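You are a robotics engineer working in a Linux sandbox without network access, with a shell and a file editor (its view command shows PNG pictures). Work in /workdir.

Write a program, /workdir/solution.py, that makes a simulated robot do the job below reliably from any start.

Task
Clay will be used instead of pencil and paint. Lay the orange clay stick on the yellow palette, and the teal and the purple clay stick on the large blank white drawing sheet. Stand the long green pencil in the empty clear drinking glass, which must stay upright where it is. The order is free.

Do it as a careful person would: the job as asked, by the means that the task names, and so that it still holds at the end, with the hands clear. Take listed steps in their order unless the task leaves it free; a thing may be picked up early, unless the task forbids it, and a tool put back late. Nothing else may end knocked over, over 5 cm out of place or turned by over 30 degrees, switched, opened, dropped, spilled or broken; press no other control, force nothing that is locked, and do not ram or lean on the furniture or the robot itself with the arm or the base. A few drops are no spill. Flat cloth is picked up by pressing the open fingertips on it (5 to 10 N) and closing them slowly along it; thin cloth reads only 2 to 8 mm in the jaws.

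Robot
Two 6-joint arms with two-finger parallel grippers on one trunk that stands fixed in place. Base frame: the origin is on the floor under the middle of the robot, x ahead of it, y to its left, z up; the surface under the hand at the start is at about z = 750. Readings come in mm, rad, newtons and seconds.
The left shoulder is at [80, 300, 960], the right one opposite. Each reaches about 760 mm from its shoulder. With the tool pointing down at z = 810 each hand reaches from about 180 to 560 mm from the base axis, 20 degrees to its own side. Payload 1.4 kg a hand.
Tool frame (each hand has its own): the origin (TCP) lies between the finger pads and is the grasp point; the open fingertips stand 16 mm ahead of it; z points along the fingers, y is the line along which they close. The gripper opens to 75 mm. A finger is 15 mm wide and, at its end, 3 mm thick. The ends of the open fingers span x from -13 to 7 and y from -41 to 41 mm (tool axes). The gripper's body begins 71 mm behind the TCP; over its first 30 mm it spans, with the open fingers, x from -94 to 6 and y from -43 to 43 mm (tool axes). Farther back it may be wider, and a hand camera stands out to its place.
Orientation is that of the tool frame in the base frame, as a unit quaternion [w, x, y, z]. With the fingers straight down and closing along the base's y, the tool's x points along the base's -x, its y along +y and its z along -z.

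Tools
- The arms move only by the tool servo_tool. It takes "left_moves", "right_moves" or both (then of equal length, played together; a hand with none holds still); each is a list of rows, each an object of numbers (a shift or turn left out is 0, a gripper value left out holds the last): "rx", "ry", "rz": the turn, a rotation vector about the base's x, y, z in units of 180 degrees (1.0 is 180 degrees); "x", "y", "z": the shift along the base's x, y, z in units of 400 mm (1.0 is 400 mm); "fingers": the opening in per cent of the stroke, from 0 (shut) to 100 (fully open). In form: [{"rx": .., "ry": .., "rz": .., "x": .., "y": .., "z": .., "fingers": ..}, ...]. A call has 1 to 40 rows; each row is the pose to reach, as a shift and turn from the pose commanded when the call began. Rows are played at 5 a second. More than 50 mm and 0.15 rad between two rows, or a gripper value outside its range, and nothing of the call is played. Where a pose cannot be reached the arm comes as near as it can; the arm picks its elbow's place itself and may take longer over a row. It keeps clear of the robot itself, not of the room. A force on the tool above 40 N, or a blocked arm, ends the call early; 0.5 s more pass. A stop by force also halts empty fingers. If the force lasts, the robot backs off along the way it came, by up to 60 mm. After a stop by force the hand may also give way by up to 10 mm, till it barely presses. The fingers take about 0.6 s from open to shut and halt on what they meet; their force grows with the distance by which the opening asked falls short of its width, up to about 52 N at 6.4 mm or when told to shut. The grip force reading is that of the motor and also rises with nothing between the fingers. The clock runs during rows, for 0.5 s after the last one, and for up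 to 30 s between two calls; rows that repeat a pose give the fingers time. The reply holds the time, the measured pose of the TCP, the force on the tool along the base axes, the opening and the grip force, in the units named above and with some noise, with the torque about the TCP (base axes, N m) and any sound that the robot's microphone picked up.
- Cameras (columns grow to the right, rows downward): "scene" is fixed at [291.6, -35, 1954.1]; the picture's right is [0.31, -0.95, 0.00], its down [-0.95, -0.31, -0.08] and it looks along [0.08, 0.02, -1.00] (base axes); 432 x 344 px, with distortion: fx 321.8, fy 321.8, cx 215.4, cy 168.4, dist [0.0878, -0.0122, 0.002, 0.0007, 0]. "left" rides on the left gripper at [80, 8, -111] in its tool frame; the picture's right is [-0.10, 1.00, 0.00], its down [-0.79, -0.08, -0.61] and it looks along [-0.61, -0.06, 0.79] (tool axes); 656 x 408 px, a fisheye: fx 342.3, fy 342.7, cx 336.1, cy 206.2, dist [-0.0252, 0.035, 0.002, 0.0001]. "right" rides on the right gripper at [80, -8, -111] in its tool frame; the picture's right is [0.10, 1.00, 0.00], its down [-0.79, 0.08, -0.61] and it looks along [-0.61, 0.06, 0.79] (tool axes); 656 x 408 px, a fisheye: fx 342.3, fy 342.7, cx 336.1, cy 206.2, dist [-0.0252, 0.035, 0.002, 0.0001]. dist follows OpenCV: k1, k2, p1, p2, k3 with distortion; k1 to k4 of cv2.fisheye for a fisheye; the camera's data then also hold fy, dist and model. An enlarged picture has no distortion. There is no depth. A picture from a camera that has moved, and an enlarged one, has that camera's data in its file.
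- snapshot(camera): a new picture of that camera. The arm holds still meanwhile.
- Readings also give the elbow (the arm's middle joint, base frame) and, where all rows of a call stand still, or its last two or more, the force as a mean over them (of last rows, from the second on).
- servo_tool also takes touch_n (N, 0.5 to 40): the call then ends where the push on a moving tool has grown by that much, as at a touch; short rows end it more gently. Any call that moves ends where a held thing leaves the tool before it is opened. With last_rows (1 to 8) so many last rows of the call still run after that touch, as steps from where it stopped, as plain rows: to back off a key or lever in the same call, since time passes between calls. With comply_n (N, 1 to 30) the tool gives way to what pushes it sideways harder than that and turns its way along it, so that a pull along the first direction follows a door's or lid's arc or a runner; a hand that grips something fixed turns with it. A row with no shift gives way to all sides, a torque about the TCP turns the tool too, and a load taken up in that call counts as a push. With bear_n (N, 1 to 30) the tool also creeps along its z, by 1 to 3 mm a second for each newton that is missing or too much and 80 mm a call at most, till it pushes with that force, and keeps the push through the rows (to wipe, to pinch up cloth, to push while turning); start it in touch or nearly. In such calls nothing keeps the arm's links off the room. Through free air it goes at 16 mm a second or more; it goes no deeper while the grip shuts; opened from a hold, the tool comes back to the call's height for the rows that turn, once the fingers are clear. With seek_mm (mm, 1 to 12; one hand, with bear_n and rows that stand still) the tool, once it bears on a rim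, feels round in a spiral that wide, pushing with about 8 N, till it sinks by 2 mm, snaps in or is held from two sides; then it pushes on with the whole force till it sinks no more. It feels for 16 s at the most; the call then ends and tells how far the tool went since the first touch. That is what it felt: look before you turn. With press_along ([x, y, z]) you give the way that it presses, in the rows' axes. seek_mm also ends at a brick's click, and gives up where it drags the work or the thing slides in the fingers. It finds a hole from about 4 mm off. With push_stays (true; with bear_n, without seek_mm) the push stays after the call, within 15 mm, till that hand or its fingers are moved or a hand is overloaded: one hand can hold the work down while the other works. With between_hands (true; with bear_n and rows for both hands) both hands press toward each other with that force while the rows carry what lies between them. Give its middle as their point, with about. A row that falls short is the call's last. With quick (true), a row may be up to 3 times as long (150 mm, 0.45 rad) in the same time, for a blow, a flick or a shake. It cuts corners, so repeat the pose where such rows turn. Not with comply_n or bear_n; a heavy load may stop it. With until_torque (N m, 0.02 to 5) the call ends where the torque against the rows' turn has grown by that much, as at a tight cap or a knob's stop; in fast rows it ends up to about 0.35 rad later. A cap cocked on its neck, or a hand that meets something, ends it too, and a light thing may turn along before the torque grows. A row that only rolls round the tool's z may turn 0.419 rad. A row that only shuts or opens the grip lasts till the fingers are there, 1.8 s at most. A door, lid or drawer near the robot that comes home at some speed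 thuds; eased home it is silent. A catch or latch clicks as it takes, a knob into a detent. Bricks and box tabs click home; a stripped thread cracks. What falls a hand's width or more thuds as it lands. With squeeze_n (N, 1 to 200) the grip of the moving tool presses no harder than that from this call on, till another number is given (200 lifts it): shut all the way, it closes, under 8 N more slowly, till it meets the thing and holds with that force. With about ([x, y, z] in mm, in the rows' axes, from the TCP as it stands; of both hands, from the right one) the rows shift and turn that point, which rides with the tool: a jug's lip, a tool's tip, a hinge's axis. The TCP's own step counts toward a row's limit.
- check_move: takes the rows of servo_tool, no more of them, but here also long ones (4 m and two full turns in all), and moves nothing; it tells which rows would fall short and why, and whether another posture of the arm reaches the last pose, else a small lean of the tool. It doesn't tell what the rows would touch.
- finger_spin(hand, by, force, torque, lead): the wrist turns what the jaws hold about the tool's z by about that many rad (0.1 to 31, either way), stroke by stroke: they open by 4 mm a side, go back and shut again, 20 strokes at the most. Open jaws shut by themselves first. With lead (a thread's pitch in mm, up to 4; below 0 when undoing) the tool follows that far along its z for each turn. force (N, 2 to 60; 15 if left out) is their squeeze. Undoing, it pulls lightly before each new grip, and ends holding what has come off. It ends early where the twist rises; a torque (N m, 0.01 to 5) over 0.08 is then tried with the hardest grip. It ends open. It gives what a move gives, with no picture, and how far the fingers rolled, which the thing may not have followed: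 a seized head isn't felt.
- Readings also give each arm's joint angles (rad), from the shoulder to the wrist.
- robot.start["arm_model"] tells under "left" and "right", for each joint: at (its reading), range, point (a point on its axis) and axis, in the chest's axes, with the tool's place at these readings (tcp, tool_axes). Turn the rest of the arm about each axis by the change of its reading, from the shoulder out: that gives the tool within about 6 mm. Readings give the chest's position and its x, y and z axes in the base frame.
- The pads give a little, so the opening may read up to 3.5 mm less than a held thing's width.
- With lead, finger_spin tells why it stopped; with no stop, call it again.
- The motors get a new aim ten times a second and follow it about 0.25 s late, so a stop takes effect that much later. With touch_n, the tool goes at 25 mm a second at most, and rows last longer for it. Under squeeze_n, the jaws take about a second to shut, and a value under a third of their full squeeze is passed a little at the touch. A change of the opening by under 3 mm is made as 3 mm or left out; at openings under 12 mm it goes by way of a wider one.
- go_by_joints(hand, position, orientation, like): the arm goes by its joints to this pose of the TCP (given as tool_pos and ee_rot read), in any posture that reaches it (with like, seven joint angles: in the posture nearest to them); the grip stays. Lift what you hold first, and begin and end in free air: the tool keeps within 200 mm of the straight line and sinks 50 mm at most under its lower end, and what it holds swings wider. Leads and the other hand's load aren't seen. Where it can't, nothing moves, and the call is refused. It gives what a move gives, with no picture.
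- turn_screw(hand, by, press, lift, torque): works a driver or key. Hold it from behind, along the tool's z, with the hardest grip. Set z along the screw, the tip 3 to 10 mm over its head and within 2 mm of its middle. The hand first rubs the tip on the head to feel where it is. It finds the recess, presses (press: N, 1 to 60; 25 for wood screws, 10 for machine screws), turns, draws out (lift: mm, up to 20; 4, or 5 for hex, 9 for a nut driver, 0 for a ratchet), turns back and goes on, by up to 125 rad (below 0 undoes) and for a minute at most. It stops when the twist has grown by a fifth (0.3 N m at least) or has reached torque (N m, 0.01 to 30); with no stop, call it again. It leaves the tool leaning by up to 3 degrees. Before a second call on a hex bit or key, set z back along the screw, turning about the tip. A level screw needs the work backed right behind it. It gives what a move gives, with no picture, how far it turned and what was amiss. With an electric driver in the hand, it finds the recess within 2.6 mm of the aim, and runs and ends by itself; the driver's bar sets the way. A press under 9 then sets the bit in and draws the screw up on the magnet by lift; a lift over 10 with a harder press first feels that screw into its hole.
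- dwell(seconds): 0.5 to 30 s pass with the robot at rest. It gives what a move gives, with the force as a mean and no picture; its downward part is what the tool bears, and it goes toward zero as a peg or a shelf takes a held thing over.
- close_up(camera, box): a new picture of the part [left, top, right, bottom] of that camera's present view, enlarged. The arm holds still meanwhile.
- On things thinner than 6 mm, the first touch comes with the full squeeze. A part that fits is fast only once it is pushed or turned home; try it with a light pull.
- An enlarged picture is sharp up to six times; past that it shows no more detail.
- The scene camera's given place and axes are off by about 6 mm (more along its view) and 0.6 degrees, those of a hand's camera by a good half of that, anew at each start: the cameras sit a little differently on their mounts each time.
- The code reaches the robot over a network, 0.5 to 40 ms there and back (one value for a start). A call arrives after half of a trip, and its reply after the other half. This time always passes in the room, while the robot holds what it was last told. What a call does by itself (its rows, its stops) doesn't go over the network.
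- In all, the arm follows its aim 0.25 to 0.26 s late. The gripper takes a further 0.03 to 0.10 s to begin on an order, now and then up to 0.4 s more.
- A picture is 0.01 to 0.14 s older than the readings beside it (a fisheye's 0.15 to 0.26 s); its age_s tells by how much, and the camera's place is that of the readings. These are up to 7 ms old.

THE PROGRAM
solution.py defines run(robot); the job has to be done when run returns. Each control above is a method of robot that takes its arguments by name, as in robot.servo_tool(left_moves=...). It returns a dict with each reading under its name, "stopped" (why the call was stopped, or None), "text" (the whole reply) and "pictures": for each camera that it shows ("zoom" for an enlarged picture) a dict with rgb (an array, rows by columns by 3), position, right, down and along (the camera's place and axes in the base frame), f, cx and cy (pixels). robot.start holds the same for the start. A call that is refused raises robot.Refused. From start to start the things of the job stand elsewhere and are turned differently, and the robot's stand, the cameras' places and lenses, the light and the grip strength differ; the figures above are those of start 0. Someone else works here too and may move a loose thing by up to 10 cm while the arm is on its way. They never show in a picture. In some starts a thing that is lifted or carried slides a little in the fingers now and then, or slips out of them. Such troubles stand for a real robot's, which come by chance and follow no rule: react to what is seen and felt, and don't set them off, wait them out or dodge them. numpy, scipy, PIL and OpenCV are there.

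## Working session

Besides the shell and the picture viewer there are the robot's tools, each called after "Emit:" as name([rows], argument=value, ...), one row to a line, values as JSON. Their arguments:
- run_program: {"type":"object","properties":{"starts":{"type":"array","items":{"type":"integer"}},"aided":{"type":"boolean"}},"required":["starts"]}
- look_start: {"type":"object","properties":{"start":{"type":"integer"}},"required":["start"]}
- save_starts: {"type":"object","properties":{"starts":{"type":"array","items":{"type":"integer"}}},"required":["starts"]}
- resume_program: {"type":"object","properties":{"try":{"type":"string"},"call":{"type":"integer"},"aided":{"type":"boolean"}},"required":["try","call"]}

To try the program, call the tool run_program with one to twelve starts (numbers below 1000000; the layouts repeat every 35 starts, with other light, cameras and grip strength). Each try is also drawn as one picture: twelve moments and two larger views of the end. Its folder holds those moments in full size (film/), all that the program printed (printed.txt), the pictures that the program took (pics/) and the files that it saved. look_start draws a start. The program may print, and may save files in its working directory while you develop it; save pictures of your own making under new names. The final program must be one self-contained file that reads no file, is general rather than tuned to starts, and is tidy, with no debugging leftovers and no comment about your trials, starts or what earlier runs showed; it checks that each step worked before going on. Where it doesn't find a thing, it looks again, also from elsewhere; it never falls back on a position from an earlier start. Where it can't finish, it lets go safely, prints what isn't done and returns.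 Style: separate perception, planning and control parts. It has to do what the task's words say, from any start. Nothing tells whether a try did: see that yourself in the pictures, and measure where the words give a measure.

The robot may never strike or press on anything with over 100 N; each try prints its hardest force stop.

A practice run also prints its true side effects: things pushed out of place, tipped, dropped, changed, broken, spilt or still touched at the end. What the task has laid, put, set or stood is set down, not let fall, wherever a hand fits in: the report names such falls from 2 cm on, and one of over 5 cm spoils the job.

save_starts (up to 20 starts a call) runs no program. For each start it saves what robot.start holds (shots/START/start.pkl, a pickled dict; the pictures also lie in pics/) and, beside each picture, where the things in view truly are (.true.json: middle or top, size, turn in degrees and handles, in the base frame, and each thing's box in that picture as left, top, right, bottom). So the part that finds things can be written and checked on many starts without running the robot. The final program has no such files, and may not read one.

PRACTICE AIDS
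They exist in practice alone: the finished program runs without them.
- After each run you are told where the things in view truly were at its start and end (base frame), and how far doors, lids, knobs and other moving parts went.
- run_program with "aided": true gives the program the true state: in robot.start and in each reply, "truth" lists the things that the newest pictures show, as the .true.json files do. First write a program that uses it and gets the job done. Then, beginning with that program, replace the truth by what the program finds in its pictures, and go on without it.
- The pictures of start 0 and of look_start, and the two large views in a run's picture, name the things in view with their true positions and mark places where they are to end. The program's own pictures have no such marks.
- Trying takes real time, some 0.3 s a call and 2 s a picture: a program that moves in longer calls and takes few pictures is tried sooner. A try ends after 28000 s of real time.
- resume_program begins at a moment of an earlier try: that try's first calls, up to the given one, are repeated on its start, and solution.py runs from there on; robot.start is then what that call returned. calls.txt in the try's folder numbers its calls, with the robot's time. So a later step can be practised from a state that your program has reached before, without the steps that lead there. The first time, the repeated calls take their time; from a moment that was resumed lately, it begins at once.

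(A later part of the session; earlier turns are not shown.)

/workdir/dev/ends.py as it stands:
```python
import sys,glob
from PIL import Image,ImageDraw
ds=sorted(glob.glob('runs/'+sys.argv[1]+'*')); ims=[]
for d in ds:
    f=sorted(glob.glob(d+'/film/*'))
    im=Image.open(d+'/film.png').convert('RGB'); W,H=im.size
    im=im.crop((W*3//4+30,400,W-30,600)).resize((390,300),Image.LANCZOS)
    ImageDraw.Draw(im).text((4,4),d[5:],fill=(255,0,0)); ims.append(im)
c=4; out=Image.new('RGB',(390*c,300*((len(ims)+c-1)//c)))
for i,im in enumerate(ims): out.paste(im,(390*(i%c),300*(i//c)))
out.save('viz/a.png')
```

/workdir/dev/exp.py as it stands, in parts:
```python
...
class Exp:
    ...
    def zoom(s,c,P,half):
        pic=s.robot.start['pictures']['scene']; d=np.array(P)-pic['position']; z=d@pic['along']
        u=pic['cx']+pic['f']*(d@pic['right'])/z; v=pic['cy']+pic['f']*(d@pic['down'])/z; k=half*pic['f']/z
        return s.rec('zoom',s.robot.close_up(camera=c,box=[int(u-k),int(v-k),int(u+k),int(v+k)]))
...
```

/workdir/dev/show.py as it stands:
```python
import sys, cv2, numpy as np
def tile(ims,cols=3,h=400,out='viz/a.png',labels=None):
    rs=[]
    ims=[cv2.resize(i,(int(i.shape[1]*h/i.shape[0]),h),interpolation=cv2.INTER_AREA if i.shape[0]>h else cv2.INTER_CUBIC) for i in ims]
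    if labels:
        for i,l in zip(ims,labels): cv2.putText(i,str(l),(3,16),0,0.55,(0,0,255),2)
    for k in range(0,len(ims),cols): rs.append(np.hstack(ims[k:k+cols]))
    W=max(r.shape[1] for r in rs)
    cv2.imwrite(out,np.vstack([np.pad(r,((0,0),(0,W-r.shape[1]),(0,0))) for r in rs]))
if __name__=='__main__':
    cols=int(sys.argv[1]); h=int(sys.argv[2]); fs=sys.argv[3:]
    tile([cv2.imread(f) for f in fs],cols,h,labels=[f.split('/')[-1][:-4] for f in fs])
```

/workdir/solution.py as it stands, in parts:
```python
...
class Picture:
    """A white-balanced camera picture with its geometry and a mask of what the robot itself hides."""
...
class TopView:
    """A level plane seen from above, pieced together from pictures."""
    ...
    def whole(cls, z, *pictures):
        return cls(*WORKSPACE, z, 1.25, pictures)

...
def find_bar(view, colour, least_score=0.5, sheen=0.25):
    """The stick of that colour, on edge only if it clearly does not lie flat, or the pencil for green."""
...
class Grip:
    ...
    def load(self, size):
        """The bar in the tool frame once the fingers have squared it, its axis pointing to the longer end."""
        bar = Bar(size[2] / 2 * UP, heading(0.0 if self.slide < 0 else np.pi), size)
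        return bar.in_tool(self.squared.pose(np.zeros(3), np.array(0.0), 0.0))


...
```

Emit:
run_program(starts=[232226,619193,87198,911204,346495,84231,700932,897680,514047,687697,731491,414468])

```text
start 232226: the program ran to its end; ended at 214 s after 201 calls; force stops 0; side effects: none; picture: runs/029_start232226/film.png
truly, at the start (base frame, mm): clay stick middle [530.0, 190.0, 755.0]; paint palette middle [472.0, -65.0, 756.0], turned 22.0 degrees; clay stick middle [450.0, 430.0, 755.0]; drawing sheet middle [269.0, 360.0, 750.0], its own corners [[360.0, 518.0, 750.0], [151.0, 498.0, 750.0], [179.0, 202.0, 750.0], [388.0, 222.0, 750.0]], 100% lying open; clay stick middle [220.0, 560.0, 755.0]; pencil middle [375.0, 179.0, 753.0], turned 3.0 degrees; water glass middle [509.0, 247.0, 816.0], turned -10.0 degrees; mobile phone middle [374.0, 107.0, 754.0], turned -173.0 degrees; phone power button middle [366.0, 71.0, 754.0], slid to -0.0 (shut 0.0, open 1.0); phone volume button middle [336.0, 67.0, 754.0], slid to -0.0 (shut 0.0, open 1.0); jar candle middle [345.0, -580.0, 979.0], turned 180.0 degrees; sketch book middle [480.0, -592.0, 959.0], turned 92.0 degrees; sketch book middle [510.0, -598.0, 941.0], turned 90.0 degrees; paper sheet middle [566.0, 579.0, 751.0], its own corners [[685.0, 717.0, 750.0], [475.0, 737.0, 751.0], [449.0, 441.0, 755.0], [657.0, 421.0, 750.0]], 100% lying open; paper sheet middle [630.0, 555.0, 750.0], its own corners [[754.0, 688.0, 750.0], [546.0, 717.0, 751.0], [505.0, 423.0, 750.0], [713.0, 394.0, 750.0]], 100% lying open; pale paper sheet middle [486.0, 635.0, 750.0], its own corners [[637.0, 736.0, 750.0], [441.0, 811.0, 750.0], [334.0, 534.0, 750.0], [530.0, 458.0, 750.0]], 100% lying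 open
truly, at the end (base frame, mm): clay stick middle [469.0, -73.0, 767.0]; paint palette middle [472.0, -65.0, 756.0], turned 22.0 degrees; clay stick middle [311.0, 289.0, 755.0]; drawing sheet middle [270.0, 360.0, 750.0], its own corners [[360.0, 518.0, 750.0], [151.0, 498.0, 750.0], [179.0, 202.0, 750.0], [388.0, 222.0, 750.0]], 100% lying open; clay stick middle [279.0, 393.0, 755.0]; pencil middle [512.0, 263.0, 847.0], turned -94.0 degrees; water glass middle [509.0, 247.0, 816.0], turned -10.0 degrees; mobile phone middle [374.0, 107.0, 754.0], turned -173.0 degrees; jar candle middle [345.0, -580.0, 979.0], turned 180.0 degrees
truly, parts that move: phone power button slides from 0 (shut) to 1 (open) mm: -0 at the start, -0 to -0 on the way, -0 at the end; phone volume button slides from 0 (shut) to 1 (open) mm: -0 at the start, -0 to -0 on the way, -0 at the end; clay tray slides from 0 (shut) to 150 (open) mm: -0 at the start, -0 to -0 on the way, -0 at the end; clay box flap turns from 0 (shut) to 170 (open) degrees: 0 at the start, 0 to 0 on the way, 0 at the end

start 619193: the program ran to its end; ended at 254 s after 227 calls; force stops 0; side effects: none; picture: runs/029_start619193/film.png
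truly, at the start (base frame, mm): clay stick middle [439.0, -241.0, 755.0]; paint palette middle [290.0, -366.0, 756.0], turned 28.0 degrees; clay stick middle [552.0, -14.0, 755.0]; drawing sheet middle [374.0, 64.0, 750.0], its own corners [[550.0, 112.0, 750.0], [388.0, 245.0, 750.0], [199.0, 16.0, 750.0], [361.0, -117.0, 750.0]], 100% lying open; clay stick middle [481.0, 240.0, 755.0]; pencil middle [414.0, -81.0, 753.0], turned 44.0 degrees; water glass middle [516.0, -206.0, 816.0], turned 79.0 degrees; mobile phone middle [269.0, -189.0, 754.0], turned 142.0 degrees; water jug middle [554.0, -440.0, 815.0], turned 175.0 degrees; phone power button middle [238.0, -209.0, 754.0], slid to -0.0 (shut 0.0, open 1.0); phone volume button middle [215.0, -190.0, 754.0], slid to -0.0 (shut 0.0, open 1.0); paint box middle [665.0, -304.0, 758.0], turned 47.0 degrees; modelling clay box middle [681.0, 195.0, 760.0], turned 140.0 degrees; clay box flap middle [743.0, 144.0, 759.0], turned to 0.0 degrees (shut 0.0, open 170.0); pale paper sheet middle [722.0, 105.0, 750.0], its own corners [[900.0, 70.0, 750.0], [815.0, 262.0, 750.0], [543.0, 141.0, 750.0], [629.0, -51.0, 750.0]], 100% lying open; art brush middle [767.0, -329.0, 755.0], turned 47.0 degrees
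truly, at the end (base frame, mm): clay stick middle [297.0, -399.0, 766.0]; paint palette middle [291.0, -369.0, 756.0], turned 28.0 degrees; clay stick middle [364.0, 42.0, 755.0]; drawing sheet middle [368.0, 51.0, 750.0], its own corners [[540.0, 111.0, 750.0], [368.0, 233.0, 750.0], [197.0, -10.0, 750.0], [368.0, -131.0, 750.0]], 100% lying open; clay stick middle [406.0, 104.0, 755.0]; pencil middle [510.0, -221.0, 847.0], turned 70.0 degrees; water glass middle [516.0, -206.0, 816.0], turned 79.0 degrees; phone power button middle [238.0, -209.0, 754.0], slid to -0.0 (shut 0.0, open 1.0); phone volume button middle [215.0, -190.0, 754.0], slid to -0.0 (shut 0.0, open 1.0); mobile phone middle [269.0, -189.0, 754.0], turned 142.0 degrees; water jug middle [554.0, -440.0, 815.0], turned 175.0 degrees
truly, parts that move: phone power button slides from 0 (shut) to 1 (open) mm: -0 at the start, -0 to -0 on the way, -0 at the end; phone volume button slides from 0 (shut) to 1 (open) mm: -0 at the start, -0 to -0 on the way, -0 at the end; clay box flap turns from 0 (shut) to 170 (open) degrees: 0 at the start, 0 to 0 on the way, 0 at the end; clay tray slides from 0 (shut) to 150 (open) mm: -0 at the start, -0 to -0 on the way, -0 at the end
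Looking again: the pencil is not to be seen in the glass.

start 87198: the program ran to its end; ended at 269 s after 263 calls; force stops 0; side effects: none; picture: runs/029_start87198/film.png
truly, at the start (base frame, mm): clay stick middle [509.0, -170.0, 755.0]; paint palette middle [344.0, -329.0, 756.0], turned -34.0 degrees; clay stick middle [622.0, 57.0, 755.0]; drawing sheet middle [445.0, 135.0, 750.0], its own corners [[621.0, 182.0, 750.0], [459.0, 316.0, 750.0], [270.0, 87.0, 750.0], [431.0, -47.0, 750.0]], 100% lying open; clay stick middle [552.0, 311.0, 755.0]; pencil middle [542.0, -57.0, 753.0], turned -155.0 degrees; water glass middle [648.0, -94.0, 816.0], turned -58.0 degrees; phone power button middle [309.0, -138.0, 754.0], slid to -0.0 (shut 0.0, open 1.0); mobile phone middle [340.0, -118.0, 754.0], turned 142.0 degrees; water jug middle [624.0, -370.0, 815.0], turned 175.0 degrees; phone volume button middle [285.0, -120.0, 754.0], slid to -0.0 (shut 0.0, open 1.0); modelling clay box middle [752.0, 266.0, 760.0], turned 140.0 degrees; paint box middle [736.0, -234.0, 758.0], turned 47.0 degrees; clay tray middle [752.0, 266.0, 754.0], slid to -0.0 (shut 0.0, open 150.0); pale paper sheet middle [792.0, 176.0, 750.0], its own corners [[971.0, 140.0, 750.0], [885.0, 332.0, 750.0], [614.0, 212.0, 750.0], [699.0, 20.0, 750.0]], 100% lying open; clay box flap middle [813.0, 215.0, 759.0], turned to 0.0 degrees (shut 0.0, open 170.0)
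truly, at the end (base frame, mm): clay stick middle [327.0, -316.0, 767.0]; paint palette middle [344.0, -329.0, 756.0], turned -34.0 degrees; clay stick middle [433.0, 110.0, 755.0]; drawing sheet middle [437.0, 125.0, 750.0], its own corners [[610.0, 181.0, 750.0], [442.0, 307.0, 750.0], [264.0, 69.0, 750.0], [432.0, -57.0, 750.0]], 100% lying open; clay stick middle [473.0, 185.0, 755.0]; pencil middle [636.0, -85.0, 847.0], turned 157.0 degrees; water glass middle [648.0, -94.0, 816.0], turned -58.0 degrees; mobile phone middle [340.0, -118.0, 754.0], turned 142.0 degrees
truly, parts that move: phone power button slides from 0 (shut) to 1 (open) mm: -0 at the start, -0 to -0 on the way, -0 at the end; phone volume button slides from 0 (shut) to 1 (open) mm: -0 at the start, -0 to -0 on the way, -0 at the end; clay tray slides from 0 (shut) to 150 (open) mm: -0 at the start, -0 to -0 on the way, -0 at the end; clay box flap turns from 0 (shut) to 170 (open) degrees: 0 at the start, 0 to 0 on the way, 0 at the end

start 911204: the program ran to its end; ended at 206 s after 191 calls; force stops 0; side effects: none; picture: runs/029_start911204/film.png
truly, at the start (base frame, mm): clay stick middle [474.0, -205.0, 755.0]; paint palette middle [298.0, -343.0, 756.0], turned -177.0 degrees; clay stick middle [587.0, 21.0, 755.0]; drawing sheet middle [410.0, 99.0, 750.0], its own corners [[585.0, 147.0, 750.0], [423.0, 281.0, 750.0], [234.0, 52.0, 750.0], [396.0, -82.0, 750.0]], 100% lying open; clay stick middle [516.0, 276.0, 755.0]; pencil middle [470.0, -142.0, 753.0], turned -46.0 degrees; water glass middle [591.0, -105.0, 816.0], turned 176.0 degrees; mobile phone middle [305.0, -153.0, 754.0], turned 142.0 degrees; phone power button middle [273.0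, -174.0, 754.0], slid to -0.0 (shut 0.0, open 1.0); water jug middle [589.0, -405.0, 815.0], turned 175.0 degrees; phone volume button middle [250.0, -155.0, 754.0], slid to -0.0 (shut 0.0, open 1.0); paint box middle [700.0, -269.0, 758.0], turned 47.0 degrees; modelling clay box middle [717.0, 231.0, 760.0], turned 140.0 degrees; clay tray middle [717.0, 230.0, 754.0], slid to -0.0 (shut 0.0, open 150.0); pale paper sheet middle [757.0, 141.0, 750.0], its own corners [[935.0, 105.0, 750.0], [850.0, 297.0, 750.0], [579.0, 176.0, 750.0], [664.0, -16.0, 750.0]], 100% lying open; clay box flap middle [778.0, 180.0, 759.0], turned to 0.0 degrees (shut 0.0, open 170.0)
truly, at the end (base frame, mm): clay stick middle [310.0, -338.0, 767.0]; paint palette middle [298.0, -343.0, 756.0], turned -177.0 degrees; clay stick middle [404.0, 91.0, 755.0]; drawing sheet middle [413.0, 104.0, 750.0], its own corners [[588.0, 155.0, 750.0], [423.0, 286.0, 750.0], [238.0, 53.0, 750.0], [403.0, -78.0, 750.0]], 100% lying open; clay stick middle [449.0, 149.0, 755.0]; pencil middle [577.0, -112.0, 847.0], turned 37.0 degrees; water glass middle [591.0, -105.0, 816.0], turned 176.0 degrees; phone volume button middle [250.0, -155.0, 754.0], slid to -0.0 (shut 0.0, open 1.0); mobile phone middle [305.0, -153.0, 754.0], turned 142.0 degrees; water jug middle [589.0, -405.0, 815.0], turned 175.0 degrees
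truly, parts that move: phone power button slides from 0 (shut) to 1 (open) mm: -0 at the start, -0 to -0 on the way, -0 at the end; phone volume button slides from 0 (shut) to 1 (open) mm: -0 at the start, -0 to -0 on the way, -0 at the end; clay tray slides from 0 (shut) to 150 (open) mm: -0 at the start, -0 to -0 on the way, -0 at the end; clay box flap turns from 0 (shut) to 170 (open) degrees: 0 at the start, 0 to 0 on the way, 0 at the end

start 346495: the program ran to its end; ended at 330 s after 318 calls; force stops 0; side effects: none; picture: runs/029_start346495/film.png
truly, at the start (base frame, mm): clay stick middle [439.0, -241.0, 755.0]; paint palette middle [337.0, -355.0, 756.0], turned 45.0 degrees; clay stick middle [552.0, -14.0, 755.0]; drawing sheet middle [374.0, 64.0, 750.0], its own corners [[550.0, 112.0, 750.0], [388.0, 245.0, 750.0], [199.0, 16.0, 750.0], [361.0, -117.0, 750.0]], 100% lying open; clay stick middle [481.0, 240.0, 755.0]; pencil middle [408.0, -104.0, 753.0], turned -136.0 degrees; water glass middle [527.0, -213.0, 816.0], turned 172.0 degrees; mobile phone middle [269.0, -189.0, 754.0], turned 142.0 degrees; water jug middle [554.0, -440.0, 815.0], turned 175.0 degrees; phone power button middle [238.0, -209.0, 754.0], slid to -0.0 (shut 0.0, open 1.0); phone volume button middle [215.0, -190.0, 754.0], slid to -0.0 (shut 0.0, open 1.0); paint box middle [665.0, -304.0, 758.0], turned 47.0 degrees; modelling clay box middle [681.0, 195.0, 760.0], turned 140.0 degrees; clay tray middle [682.0, 195.0, 754.0], slid to -0.0 (shut 0.0, open 150.0); clay box flap middle [743.0, 144.0, 759.0], turned to 0.0 degrees (shut 0.0, open 170.0); art brush middle [767.0, -329.0, 755.0], turned 47.0 degrees
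truly, at the end (base frame, mm): clay stick middle [347.0, -380.0, 767.0]; paint palette middle [337.0, -356.0, 756.0], turned 45.0 degrees; clay stick middle [392.0, 69.0, 755.0]; drawing sheet middle [379.0, 55.0, 750.0], its own corners [[552.0, 110.0, 750.0], [384.0, 237.0, 750.0], [205.0, 0.0, 750.0], [373.0, -127.0, 750.0]], 100% lying open; clay stick middle [424.0, 117.0, 755.0]; pencil middle [523.0, -196.0, 847.0], turned -117.0 degrees; water glass middle [527.0, -213.0, 816.0], turned 172.0 degrees; mobile phone middle [269.0, -189.0, 754.0], turned 142.0 degrees
truly, parts that move: phone power button slides from 0 (shut) to 1 (open) mm: -0 at the start, -0 to -0 on the way, -0 at the end; phone volume button slides from 0 (shut) to 1 (open) mm: -0 at the start, -0 to -0 on the way, -0 at the end; clay tray slides from 0 (shut) to 150 (open) mm: -0 at the start, -0 to -0 on the way, -0 at the end; clay box flap turns from 0 (shut) to 170 (open) degrees: 0 at the start, 0 to 0 on the way, 0 at the end
Looking again: a move was stopped: stopped in row 8 (right hand): the held thing left the tool; the commanded pose is now the measured one.
Looking again: the pencil's low end is not to be seen.
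Looking again: the pencil is not to be seen in the glass.

start 84231: the program ran to its end; ended at 259 s after 249 calls; force stops 0; side effects: none; picture: runs/029_start84231/film.png
truly, at the start (base frame, mm): clay stick middle [509.0, -170.0, 755.0]; paint palette middle [322.0, -284.0, 756.0], turned 8.0 degrees; clay stick middle [622.0, 57.0, 755.0]; drawing sheet middle [445.0, 135.0, 750.0], its own corners [[621.0, 182.0, 750.0], [459.0, 316.0, 750.0], [270.0, 87.0, 750.0], [431.0, -47.0, 750.0]], 100% lying open; clay stick middle [552.0, 311.0, 755.0]; pencil middle [400.0, -69.0, 753.0], turned 141.0 degrees; water glass middle [543.0, -117.0, 816.0], turned -49.0 degrees; phone power button middle [309.0, -138.0, 754.0], slid to -0.0 (shut 0.0, open 1.0); mobile phone middle [340.0, -118.0, 754.0], turned 142.0 degrees; water jug middle [624.0, -370.0, 815.0], turned 175.0 degrees; phone volume button middle [285.0, -120.0, 754.0], slid to -0.0 (shut 0.0, open 1.0); paint box middle [736.0, -234.0, 758.0], turned 47.0 degrees; modelling clay box middle [752.0, 266.0, 760.0], turned 140.0 degrees; clay tray middle [752.0, 266.0, 754.0], slid to -0.0 (shut 0.0, open 150.0); pale paper sheet middle [792.0, 176.0, 750.0], its own corners [[971.0, 140.0, 750.0], [885.0, 332.0, 750.0], [614.0, 212.0, 750.0], [699.0, 20.0, 750.0]], 100% lying open; clay box flap middle [813.0, 215.0, 759.0], turned to 0.0 degrees (shut 0.0, open 170.0)
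truly, at the end (base frame, mm): clay stick middle [309.0, -294.0, 767.0]; paint palette middle [322.0, -284.0, 756.0], turned 8.0 degrees; clay stick middle [446.0, 129.0, 756.0]; drawing sheet middle [447.0, 128.0, 750.0], its own corners [[622.0, 178.0, 750.0], [458.0, 309.0, 750.0], [272.0, 77.0, 750.0], [436.0, -54.0, 750.0]], 100% lying open; clay stick middle [493.0, 193.0, 755.0]; pencil middle [547.0, -101.0, 848.0], turned 90.0 degrees; water glass middle [543.0, -117.0, 816.0], turned -49.0 degrees; phone volume button middle [285.0, -120.0, 754.0], slid to -0.0 (shut 0.0, open 1.0); mobile phone middle [340.0, -118.0, 754.0], turned 142.0 degrees; water jug middle [624.0, -370.0, 815.0], turned 175.0 degrees
truly, parts that move: phone power button slides from 0 (shut) to 1 (open) mm: -0 at the start, -0 to -0 on the way, -0 at the end; phone volume button slides from 0 (shut) to 1 (open) mm: -0 at the start, -0 to -0 on the way, -0 at the end; clay tray slides from 0 (shut) to 150 (open) mm: -0 at the start, -0 to -0 on the way, -0 at the end; clay box flap turns from 0 (shut) to 170 (open) degrees: 0 at the start, 0 to 0 on the way, 0 at the end

start 700932: the program ran to its end; ended at 271 s after 221 calls; force stops 0; side effects: none; picture: runs/029_start700932/film.png
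truly, at the start (base frame, mm): clay stick middle [480.0, 240.0, 755.0]; paint palette middle [389.0, 22.0, 756.0], turned -76.0 degrees; clay stick middle [400.0, 480.0, 755.0]; drawing sheet middle [219.0, 410.0, 750.0], its own corners [[310.0, 568.0, 750.0], [101.0, 548.0, 750.0], [129.0, 252.0, 750.0], [338.0, 272.0, 750.0]], 100% lying open; clay stick middle [170.0, 610.0, 755.0]; pencil middle [473.0, 278.0, 753.0], turned 172.0 degrees; water glass middle [540.0, 379.0, 816.0], turned 56.0 degrees; mobile phone middle [324.0, 157.0, 754.0], turned -173.0 degrees; phone power button middle [316.0, 121.0, 754.0], slid to -0.0 (shut 0.0, open 1.0); sketch book middle [430.0, -542.0, 959.0], turned 92.0 degrees; sketch book middle [460.0, -548.0, 941.0], turned 90.0 degrees; water jug middle [703.0, 180.0, 815.0], turned -140.0 degrees; paint box middle [685.0, 355.0, 758.0], turned 92.0 degrees; paper sheet middle [516.0, 629.0, 751.0], its own corners [[635.0, 767.0, 750.0], [425.0, 787.0, 751.0], [399.0, 491.0, 755.0], [607.0, 471.0, 750.0]], 100% lying open; paper sheet middle [580.0, 605.0, 750.0], its own corners [[704.0, 738.0, 750.0], [496.0, 767.0, 751.0], [455.0, 473.0, 750.0], [663.0, 444.0, 750.0]], 100% lying open; pale paper sheet middle [436.0, 685.0, 750.0], its own corners [[587.0, 786.0, 750.0], [391.0, 861.0, 750.0], [284.0, 584.0, 750.0], [480.0, 508.0, 750.0]], 100% lying open
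truly, at the end (base frame, mm): clay stick middle [375.0, 35.0, 767.0]; paint palette middle [382.0, 30.0, 756.0], turned -77.0 degrees; clay stick middle [257.0, 357.0, 755.0]; drawing sheet middle [217.0, 405.0, 750.0], its own corners [[310.0, 561.0, 750.0], [101.0, 545.0, 750.0], [124.0, 249.0, 750.0], [333.0, 265.0, 750.0]], 100% lying open; clay stick middle [227.0, 490.0, 755.0]; pencil middle [529.0, 368.0, 848.0], turned -142.0 degrees; water glass middle [540.0, 379.0, 816.0], turned 56.0 degrees; mobile phone middle [324.0, 157.0, 754.0], turned -173.0 degrees; modelling clay box middle [344.0, 720.0, 760.0], turned -175.0 degrees; clay tray middle [344.0, 720.0, 754.0], slid to -0.0 (shut 0.0, open 150.0); pale paper sheet middle [436.0, 685.0, 750.0], its own corners [[587.0, 786.0, 750.0], [391.0, 861.0, 750.0], [284.0, 584.0, 750.0], [480.0, 508.0, 750.0]], 100% lying open; clay stick middle [380.0, 738.0, 758.0]; clay box flap middle [423.0, 727.0, 759.0], turned to 0.0 degrees (shut 0.0, open 170.0); clay stick middle [378.0, 767.0, 758.0]
truly, parts that move: phone power button slides from 0 (shut) to 1 (open) mm: -0 at the start, -0 to -0 on the way, -0 at the end; clay tray slides from 0 (shut) to 150 (open) mm: -0 at the start, -0 to -0 on the way, -0 at the end; clay box flap turns from 0 (shut) to 170 (open) degrees: 0 at the start, 0 to 0 on the way, 0 at the end; phone volume button slides from 0 (shut) to 1 (open) mm: -0 at the start, -0 to -0 on the way, -0 at the end

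start 897680: the program ran to its end; ended at 247 s after 229 calls; force stops 0; side effects: none; picture: runs/029_start897680/film.png
truly, at the start (base frame, mm): clay stick middle [474.0, -205.0, 755.0]; paint palette middle [300.0, -334.0, 756.0], turned 17.0 degrees; clay stick middle [587.0, 21.0, 755.0]; drawing sheet middle [410.0, 99.0, 750.0], its own corners [[585.0, 147.0, 750.0], [423.0, 281.0, 750.0], [234.0, 52.0, 750.0], [396.0, -82.0, 750.0]], 100% lying open; clay stick middle [516.0, 276.0, 755.0]; pencil middle [487.0, -59.0, 753.0], turned 49.0 degrees; water glass middle [526.0, -167.0, 816.0], turned 55.0 degrees; mobile phone middle [305.0, -153.0, 754.0], turned 142.0 degrees; water jug middle [589.0, -405.0, 815.0], turned 175.0 degrees; phone power button middle [273.0, -174.0, 754.0], slid to -0.0 (shut 0.0, open 1.0); phone volume button middle [250.0, -155.0, 754.0], slid to -0.0 (shut 0.0, open 1.0); paint box middle [700.0, -269.0, 758.0], turned 47.0 degrees; modelling clay box middle [717.0, 231.0, 760.0], turned 140.0 degrees; clay tray middle [717.0, 230.0, 754.0], slid to -0.0 (shut 0.0, open 150.0); pale paper sheet middle [757.0, 141.0, 750.0], its own corners [[935.0, 105.0, 750.0], [850.0, 297.0, 750.0], [579.0, 176.0, 750.0], [664.0, -16.0, 750.0]], 100% lying open; clay box flap middle [778.0, 180.0, 759.0], turned to 0.0 degrees (shut 0.0, open 170.0)
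truly, at the end (base frame, mm): clay stick middle [278.0, -348.0, 767.0]; paint palette middle [300.0, -334.0, 756.0], turned 17.0 degrees; clay stick middle [402.0, 81.0, 755.0]; drawing sheet middle [420.0, 101.0, 750.0], its own corners [[596.0, 148.0, 751.0], [434.0, 282.0, 750.0], [244.0, 54.0, 750.0], [406.0, -80.0, 750.0]], 100% lying open; clay stick middle [467.0, 158.0, 755.0]; pencil middle [543.0, -162.0, 848.0], turned -159.0 degrees; water glass middle [526.0, -167.0, 816.0], turned 55.0 degrees; phone volume button middle [250.0, -155.0, 754.0], slid to -0.0 (shut 0.0, open 1.0); mobile phone middle [305.0, -153.0, 754.0], turned 142.0 degrees; water jug middle [589.0, -405.0, 815.0], turned 175.0 degrees
truly, parts that move: phone power button slides from 0 (shut) to 1 (open) mm: -0 at the start, -0 to -0 on the way, -0 at the end; phone volume button slides from 0 (shut) to 1 (open) mm: -0 at the start, -0 to -0 on the way, -0 at the end; clay tray slides from 0 (shut) to 150 (open) mm: -0 at the start, -0 to -0 on the way, -0 at the end; clay box flap turns from 0 (shut) to 170 (open) degrees: 0 at the start, 0 to 0 on the way, 0 at the end

start 514047: the program ran to its end; ended at 238 s after 212 calls; force stops 0; side effects: none; picture: runs/029_start514047/film.png
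truly, at the start (base frame, mm): clay stick middle [474.0, -205.0, 755.0]; paint palette middle [372.0, -320.0, 756.0], turned 45.0 degrees; clay stick middle [587.0, 21.0, 755.0]; drawing sheet middle [410.0, 99.0, 750.0], its own corners [[585.0, 147.0, 750.0], [423.0, 281.0, 750.0], [234.0, 52.0, 750.0], [396.0, -82.0, 750.0]], 100% lying open; clay stick middle [516.0, 276.0, 755.0]; pencil middle [545.0, -66.0, 753.0], turned 126.0 degrees; water glass middle [518.0, -159.0, 816.0], turned 116.0 degrees; mobile phone middle [305.0, -153.0, 754.0], turned 142.0 degrees; water jug middle [589.0, -405.0, 815.0], turned 175.0 degrees; phone power button middle [273.0, -174.0, 754.0], slid to -0.0 (shut 0.0, open 1.0); phone volume button middle [250.0, -155.0, 754.0], slid to -0.0 (shut 0.0, open 1.0); paint box middle [700.0, -269.0, 758.0], turned 47.0 degrees; modelling clay box middle [717.0, 231.0, 760.0], turned 140.0 degrees; clay tray middle [717.0, 230.0, 754.0], slid to -0.0 (shut 0.0, open 150.0); pale paper sheet middle [757.0, 141.0, 750.0], its own corners [[935.0, 105.0, 750.0], [850.0, 297.0, 750.0], [579.0, 176.0, 750.0], [664.0, -16.0, 750.0]], 100% lying open; clay box flap middle [778.0, 180.0, 759.0], turned to 0.0 degrees (shut 0.0, open 170.0)
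truly, at the end (base frame, mm): clay stick middle [349.0, -332.0, 767.0]; paint palette middle [372.0, -320.0, 756.0], turned 45.0 degrees; clay stick middle [417.0, 95.0, 755.0]; drawing sheet middle [410.0, 85.0, 750.0], its own corners [[582.0, 144.0, 750.0], [411.0, 267.0, 750.0], [237.0, 27.0, 750.0], [408.0, -96.0, 750.0]], 100% lying open; clay stick middle [451.0, 144.0, 755.0]; pencil middle [519.0, -143.0, 848.0], turned 91.0 degrees; water glass middle [518.0, -159.0, 816.0], turned 116.0 degrees; mobile phone middle [305.0, -153.0, 754.0], turned 142.0 degrees; water jug middle [589.0, -405.0, 815.0], turned 175.0 degrees
truly, parts that move: phone power button slides from 0 (shut) to 1 (open) mm: -0 at the start, -0 to -0 on the way, -0 at the end; phone volume button slides from 0 (shut) to 1 (open) mm: -0 at the start, -0 to -0 on the way, -0 at the end; clay tray slides from 0 (shut) to 150 (open) mm: -0 at the start, -0 to -0 on the way, -0 at the end; clay box flap turns from 0 (shut) to 170 (open) degrees: 0 at the start, 0 to 0 on the way, 0 at the end

start 687697: the program ran to its end; ended at 266 s after 225 calls; force stops 0; side effects: none; picture: runs/029_start687697/film.png
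truly, at the start (base frame, mm): clay stick middle [509.0, -170.0, 755.0]; paint palette middle [308.0, -333.0, 756.0], turned -62.0 degrees; clay stick middle [622.0, 57.0, 755.0]; drawing sheet middle [445.0, 135.0, 750.0], its own corners [[621.0, 182.0, 750.0], [459.0, 316.0, 750.0], [270.0, 87.0, 750.0], [431.0, -47.0, 750.0]], 100% lying open; clay stick middle [552.0, 311.0, 755.0]; pencil middle [518.0, -47.0, 753.0], turned -170.0 degrees; water glass middle [604.0, -140.0, 816.0], turned 7.0 degrees; phone power button middle [309.0, -138.0, 754.0], slid to -0.0 (shut 0.0, open 1.0); mobile phone middle [340.0, -118.0, 754.0], turned 142.0 degrees; water jug middle [624.0, -370.0, 815.0], turned 175.0 degrees; phone volume button middle [285.0, -120.0, 754.0], slid to -0.0 (shut 0.0, open 1.0); paint box middle [736.0, -234.0, 758.0], turned 47.0 degrees; modelling clay box middle [752.0, 266.0, 760.0], turned 140.0 degrees; pale paper sheet middle [792.0, 176.0, 750.0], its own corners [[971.0, 140.0, 750.0], [885.0, 332.0, 750.0], [614.0, 212.0, 750.0], [699.0, 20.0, 750.0]], 100% lying open
truly, at the end (base frame, mm): clay stick middle [296.0, -323.0, 767.0]; paint palette middle [308.0, -333.0, 756.0], turned -62.0 degrees; clay stick middle [433.0, 77.0, 755.0]; drawing sheet middle [439.0, 129.0, 750.0], its own corners [[613.0, 182.0, 750.0], [446.0, 311.0, 750.0], [265.0, 76.0, 750.0], [431.0, -53.0, 750.0]], 100% lying open; clay stick middle [484.0, 184.0, 755.0]; pencil middle [593.0, -131.0, 847.0], turned 131.0 degrees; water glass middle [604.0, -140.0, 816.0], turned 7.0 degrees; mobile phone middle [340.0, -118.0, 754.0], turned 142.0 degrees
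truly, parts that move: phone power button slides from 0 (shut) to 1 (open) mm: -0 at the start, -0 to -0 on the way, -0 at the end; phone volume button slides from 0 (shut) to 1 (open) mm: -0 at the start, -0 to -0 on the way, -0 at the end; clay box flap turns from 0 (shut) to 170 (open) degrees: 0 at the start, 0 to 0 on the way, 0 at the end; clay tray slides from 0 (shut) to 150 (open) mm: -0 at the start, -0 to -0 on the way, -0 at the end

start 731491: the program ran to its end; ended at 231 s after 233 calls; force stops 0; side effects: none; picture: runs/029_start731491/film.png
truly, at the start (base frame, mm): clay stick middle [509.0, -170.0, 755.0]; paint palette middle [272.0, -290.0, 756.0], turned -44.0 degrees; clay stick middle [622.0, 57.0, 755.0]; drawing sheet middle [445.0, 135.0, 750.0], its own corners [[621.0, 182.0, 750.0], [459.0, 316.0, 750.0], [270.0, 87.0, 750.0], [431.0, -47.0, 750.0]], 100% lying open; clay stick middle [552.0, 311.0, 755.0]; pencil middle [537.0, -53.0, 753.0], turned -122.0 degrees; water glass middle [591.0, -137.0, 816.0], turned 34.0 degrees; phone power button middle [309.0, -138.0, 754.0], slid to -0.0 (shut 0.0, open 1.0); mobile phone middle [340.0, -118.0, 754.0], turned 142.0 degrees; water jug middle [624.0, -370.0, 815.0], turned 175.0 degrees; phone volume button middle [285.0, -120.0, 754.0], slid to -0.0 (shut 0.0, open 1.0); modelling clay box middle [752.0, 266.0, 760.0], turned 140.0 degrees; paint box middle [736.0, -234.0, 758.0], turned 47.0 degrees; clay tray middle [752.0, 266.0, 754.0], slid to -0.0 (shut 0.0, open 150.0); pale paper sheet middle [792.0, 176.0, 750.0], its own corners [[971.0, 140.0, 750.0], [885.0, 332.0, 750.0], [614.0, 212.0, 750.0], [699.0, 20.0, 750.0]], 100% lying open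; clay box flap middle [813.0, 215.0, 759.0], turned to 0.0 degrees (shut 0.0, open 170.0)
truly, at the end (base frame, mm): clay stick middle [265.0, -300.0, 767.0]; paint palette middle [272.0, -290.0, 756.0], turned -44.0 degrees; clay stick middle [447.0, 125.0, 755.0]; drawing sheet middle [438.0, 123.0, 750.0], its own corners [[611.0, 180.0, 750.0], [442.0, 305.0, 750.0], [266.0, 66.0, 750.0], [434.0, -59.0, 750.0]], 100% lying open; clay stick middle [491.0, 184.0, 755.0]; pencil middle [582.0, -126.0, 847.0], turned 123.0 degrees; water glass middle [591.0, -137.0, 816.0], turned 34.0 degrees; mobile phone middle [340.0, -118.0, 754.0], turned 142.0 degrees
truly, parts that move: phone power button slides from 0 (shut) to 1 (open) mm: -0 at the start, -0 to -0 on the way, -0 at the end; phone volume button slides from 0 (shut) to 1 (open) mm: -0 at the start, -0 to -0 on the way, -0 at the end; clay tray slides from 0 (shut) to 150 (open) mm: -0 at the start, -0 to -0 on the way, -0 at the end; clay box flap turns from 0 (shut) to 170 (open) degrees: 0 at the start, 0 to 0 on the way, 0 at the end

start 414468: the program ran to its end; ended at 224 s after 211 calls; force stops 0; side effects: none; picture: runs/029_start414468/film.png
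truly, at the start (base frame, mm): clay stick middle [474.0, -205.0, 755.0]; paint palette middle [307.0, -310.0, 756.0], turned -127.0 degrees; clay stick middle [587.0, 21.0, 755.0]; drawing sheet middle [410.0, 99.0, 750.0], its own corners [[585.0, 147.0, 750.0], [423.0, 281.0, 750.0], [234.0, 52.0, 750.0], [396.0, -82.0, 750.0]], 100% lying open; clay stick middle [516.0, 276.0, 755.0]; pencil middle [494.0, -68.0, 753.0], turned 76.0 degrees; water glass middle [556.0, -196.0, 816.0], turned -35.0 degrees; water jug middle [589.0, -405.0, 815.0], turned 175.0 degrees; mobile phone middle [305.0, -153.0, 754.0], turned 142.0 degrees; phone power button middle [273.0, -174.0, 754.0], slid to -0.0 (shut 0.0, open 1.0); phone volume button middle [250.0, -155.0, 754.0], slid to -0.0 (shut 0.0, open 1.0); paint box middle [700.0, -269.0, 758.0], turned 47.0 degrees; modelling clay box middle [717.0, 231.0, 760.0], turned 140.0 degrees; clay tray middle [717.0, 230.0, 754.0], slid to -0.0 (shut 0.0, open 150.0); pale paper sheet middle [757.0, 141.0, 750.0], its own corners [[935.0, 105.0, 750.0], [850.0, 297.0, 750.0], [579.0, 176.0, 750.0], [664.0, -16.0, 750.0]], 100% lying open; clay box flap middle [778.0, 180.0, 759.0], turned to 0.0 degrees (shut 0.0, open 170.0)
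truly, at the end (base frame, mm): clay stick middle [291.0, -294.0, 767.0]; paint palette middle [307.0, -310.0, 756.0], turned -127.0 degrees; clay stick middle [419.0, 98.0, 755.0]; drawing sheet middle [418.0, 101.0, 750.0], its own corners [[596.0, 138.0, 750.0], [442.0, 281.0, 750.0], [240.0, 63.0, 750.0], [394.0, -79.0, 750.0]], 100% lying open; clay stick middle [461.0, 146.0, 755.0]; pencil middle [541.0, -202.0, 848.0], turned -164.0 degrees; water glass middle [556.0, -196.0, 816.0], turned -35.0 degrees; phone volume button middle [250.0, -155.0, 754.0], slid to -0.0 (shut 0.0, open 1.0); mobile phone middle [305.0, -153.0, 754.0], turned 142.0 degrees; water jug middle [589.0, -405.0, 815.0], turned 175.0 degrees
truly, parts that move: phone power button slides from 0 (shut) to 1 (open) mm: -0 at the start, -0 to -0 on the way, -0 at the end; phone volume button slides from 0 (shut) to 1 (open) mm: -0 at the start, -0 to -0 on the way, -0 at the end; clay tray slides from 0 (shut) to 150 (open) mm: -0 at the start, -0 to -0 on the way, -0 at the end; clay box flap turns from 0 (shut) to 170 (open) degrees: 0 at the start, 0 to 0 on the way, 0 at the end
```

```bash
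cd /workdir; python dev/ends.py 029; cp viz/a.png viz/ends029.png; for s in 619193 346495; do ls runs/029_start$s/pics | grep -E "(left|right).png" | sort -n | tail -14 | tr '\n' ' '; echo; done
```

```text
082_left.png 087_left.png 098_left.png 109_left.png 135_right.png 139_right.png 150_right.png 160_right.png 186_right.png 190_right.png 202_right.png 234_right.png 245_left.png 247_left.png 
208_right.png 211_right.png 221_right.png 224_right.png 234_right.png 237_right.png 244_right.png 263_right.png 273_right.png 280_right.png 290_right.png 330_right.png 342_left.png 344_right.png 
```

View /workdir/viz/ends029.png

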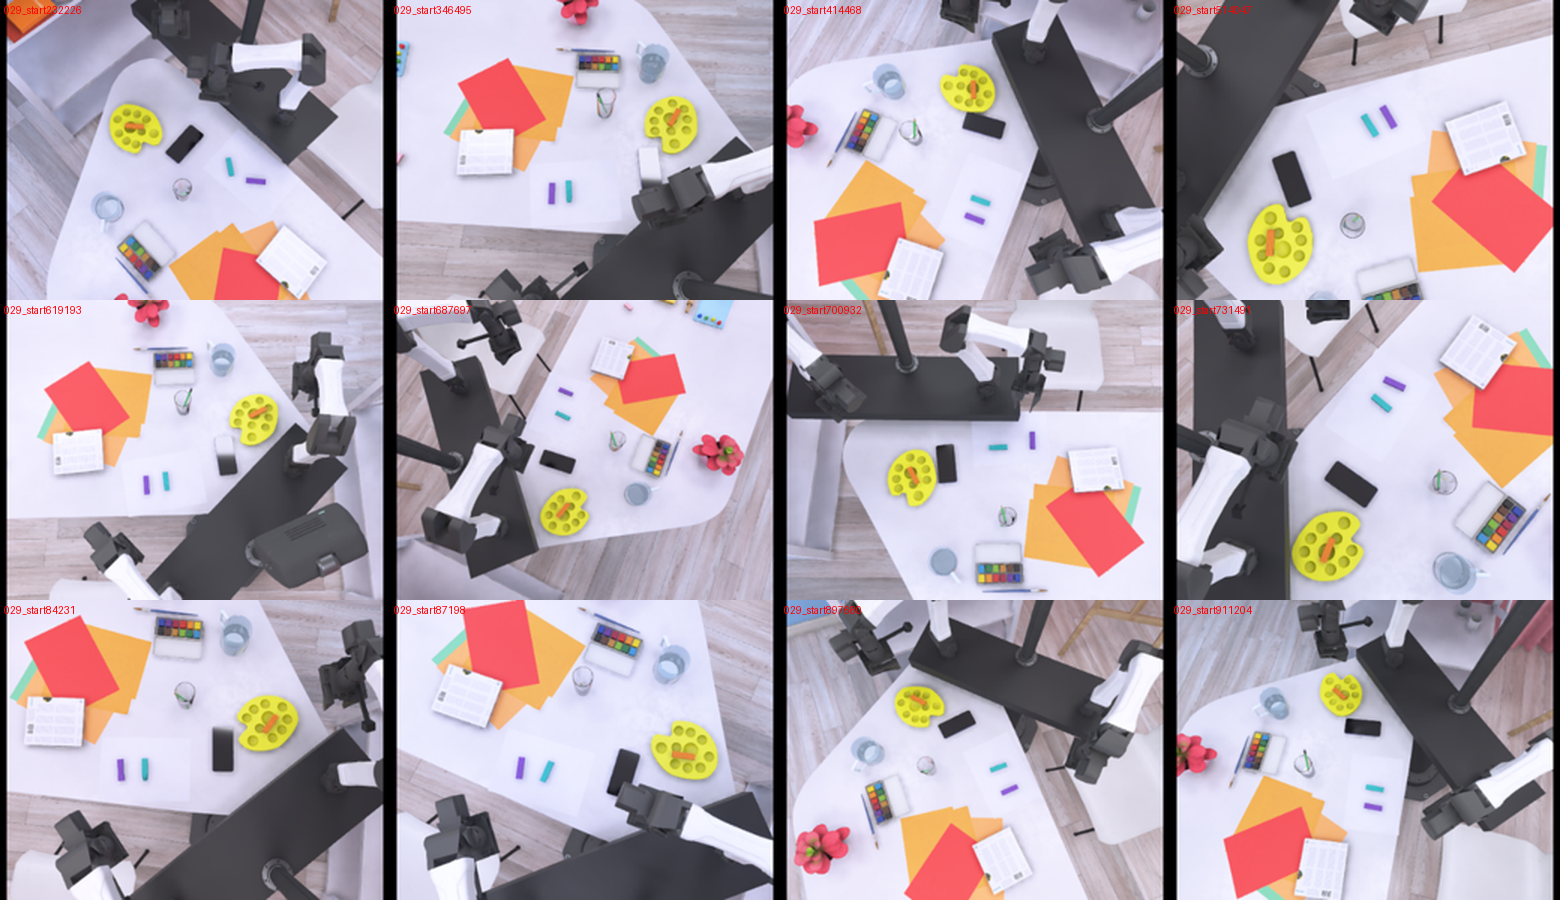

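```bash
cd /workdir && ls runs/029_start84231/pics | grep -E "(left|right).png" | sort -n | tr '\n' ' '; echo; grep -n "" runs/029_start346495/calls.txt | sed -n 1,3p; python dev/show.py 3 330 runs/029_start619193/pics/234_right.png runs/029_start346495/pics/330_right.png runs/029_start346495/pics/244_right.png runs/029_start346495/pics/263_right.png runs/029_start346495/pics/273_right.png runs/029_start346495/pics/290_right.png
```

```text
000_left.png 000_right.png 027_left.png 032_left.png 043_left.png 055_left.png 082_left.png 095_left.png 099_left.png 116_left.png 122_left.png 135_left.png 148_left.png 173_right.png 184_right.png 188_right.png 197_right.png 206_right.png 231_right.png 235_right.png 242_right.png 271_right.png 
1:1 1.1 s servo_tool
2:2 2.5 s servo_tool
3:3 5.5 s servo_tool
```

View /workdir/viz/a.png

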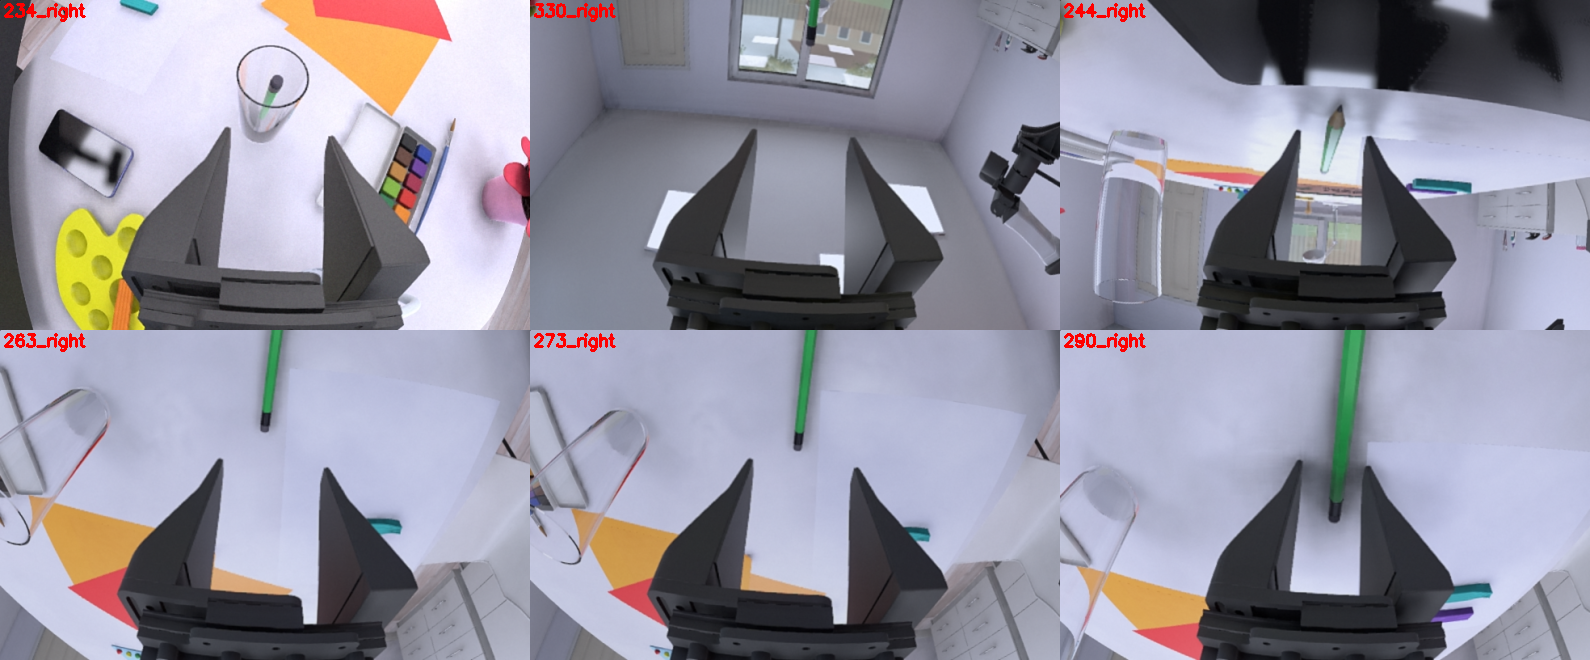

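```bash
cd /workdir && cat > dev/sticks.py <<'E'
"""crops of the sticks in the last scene close-ups of a run"""
import sys,glob,json,cv2,numpy as np; sys.path[:0]=['/workdir','/workdir/dev']
import solution as S, cache2 as C
from show import tile
ims=[];lab=[]
for d in sorted(glob.glob('runs/'+sys.argv[1]+'*')):
    fs=sorted(glob.glob(d+'/pics/*zoom.png'),key=lambda f:int(f.split('/')[-1].split('_')[0]))[-5:]
    t=S.TopView.whole(755,*[S.Picture(C.load(f)) for f in fs]); row=[]
    for c in('orange','teal','purple'):
        b=S.find_bar(t,c)
        if not b: row.append(np.zeros((60,150,3),np.uint8)); continue
        u,v=np.meshgrid(np.linspace(-50,50,150),np.linspace(-20,20,60)); P=b.centre+u[...,None]*b.axis+v[...,None]*np.cross(S.UP,b.axis)
        idx=((P-t.grid.corner)[...,:2]/t.step).astype(np.float32)
        row.append((np.clip(cv2.remap(t.rgb,idx[...,1].copy(),idx[...,0].copy(),cv2.INTER_CUBIC),0,1)[...,::-1]*255).astype(np.uint8))
    ims.append(np.vstack([np.full((16,150,3),255,np.uint8)]+row)); lab.append(d.split('start')[1])
tile(ims,6,294,labels=lab)
E
python dev/sticks.py 029
```

```text
(no output)
```

View /workdir/viz/a.png

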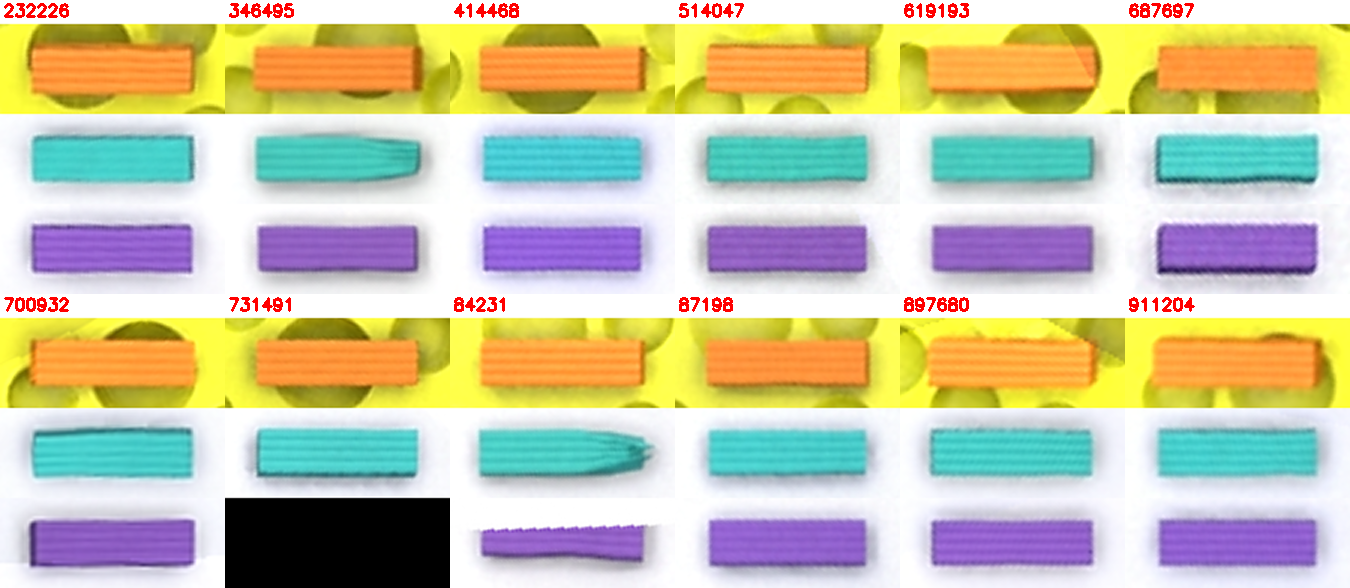

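```bash
cd /workdir && sed -i "s#glob.glob('runs/'+sys.argv\[1\]+'\*')#sum((glob.glob('runs/'+a+'*') for a in sys.argv[1:]),[])#; s/\[-5:\]/[-7:]/; s/tile(ims,6,294/tile(ims,min(len(ims),12),170/" dev/sticks.py && python dev/sticks.py 022 023 025 028 027 024
```

```text
(no output)
```

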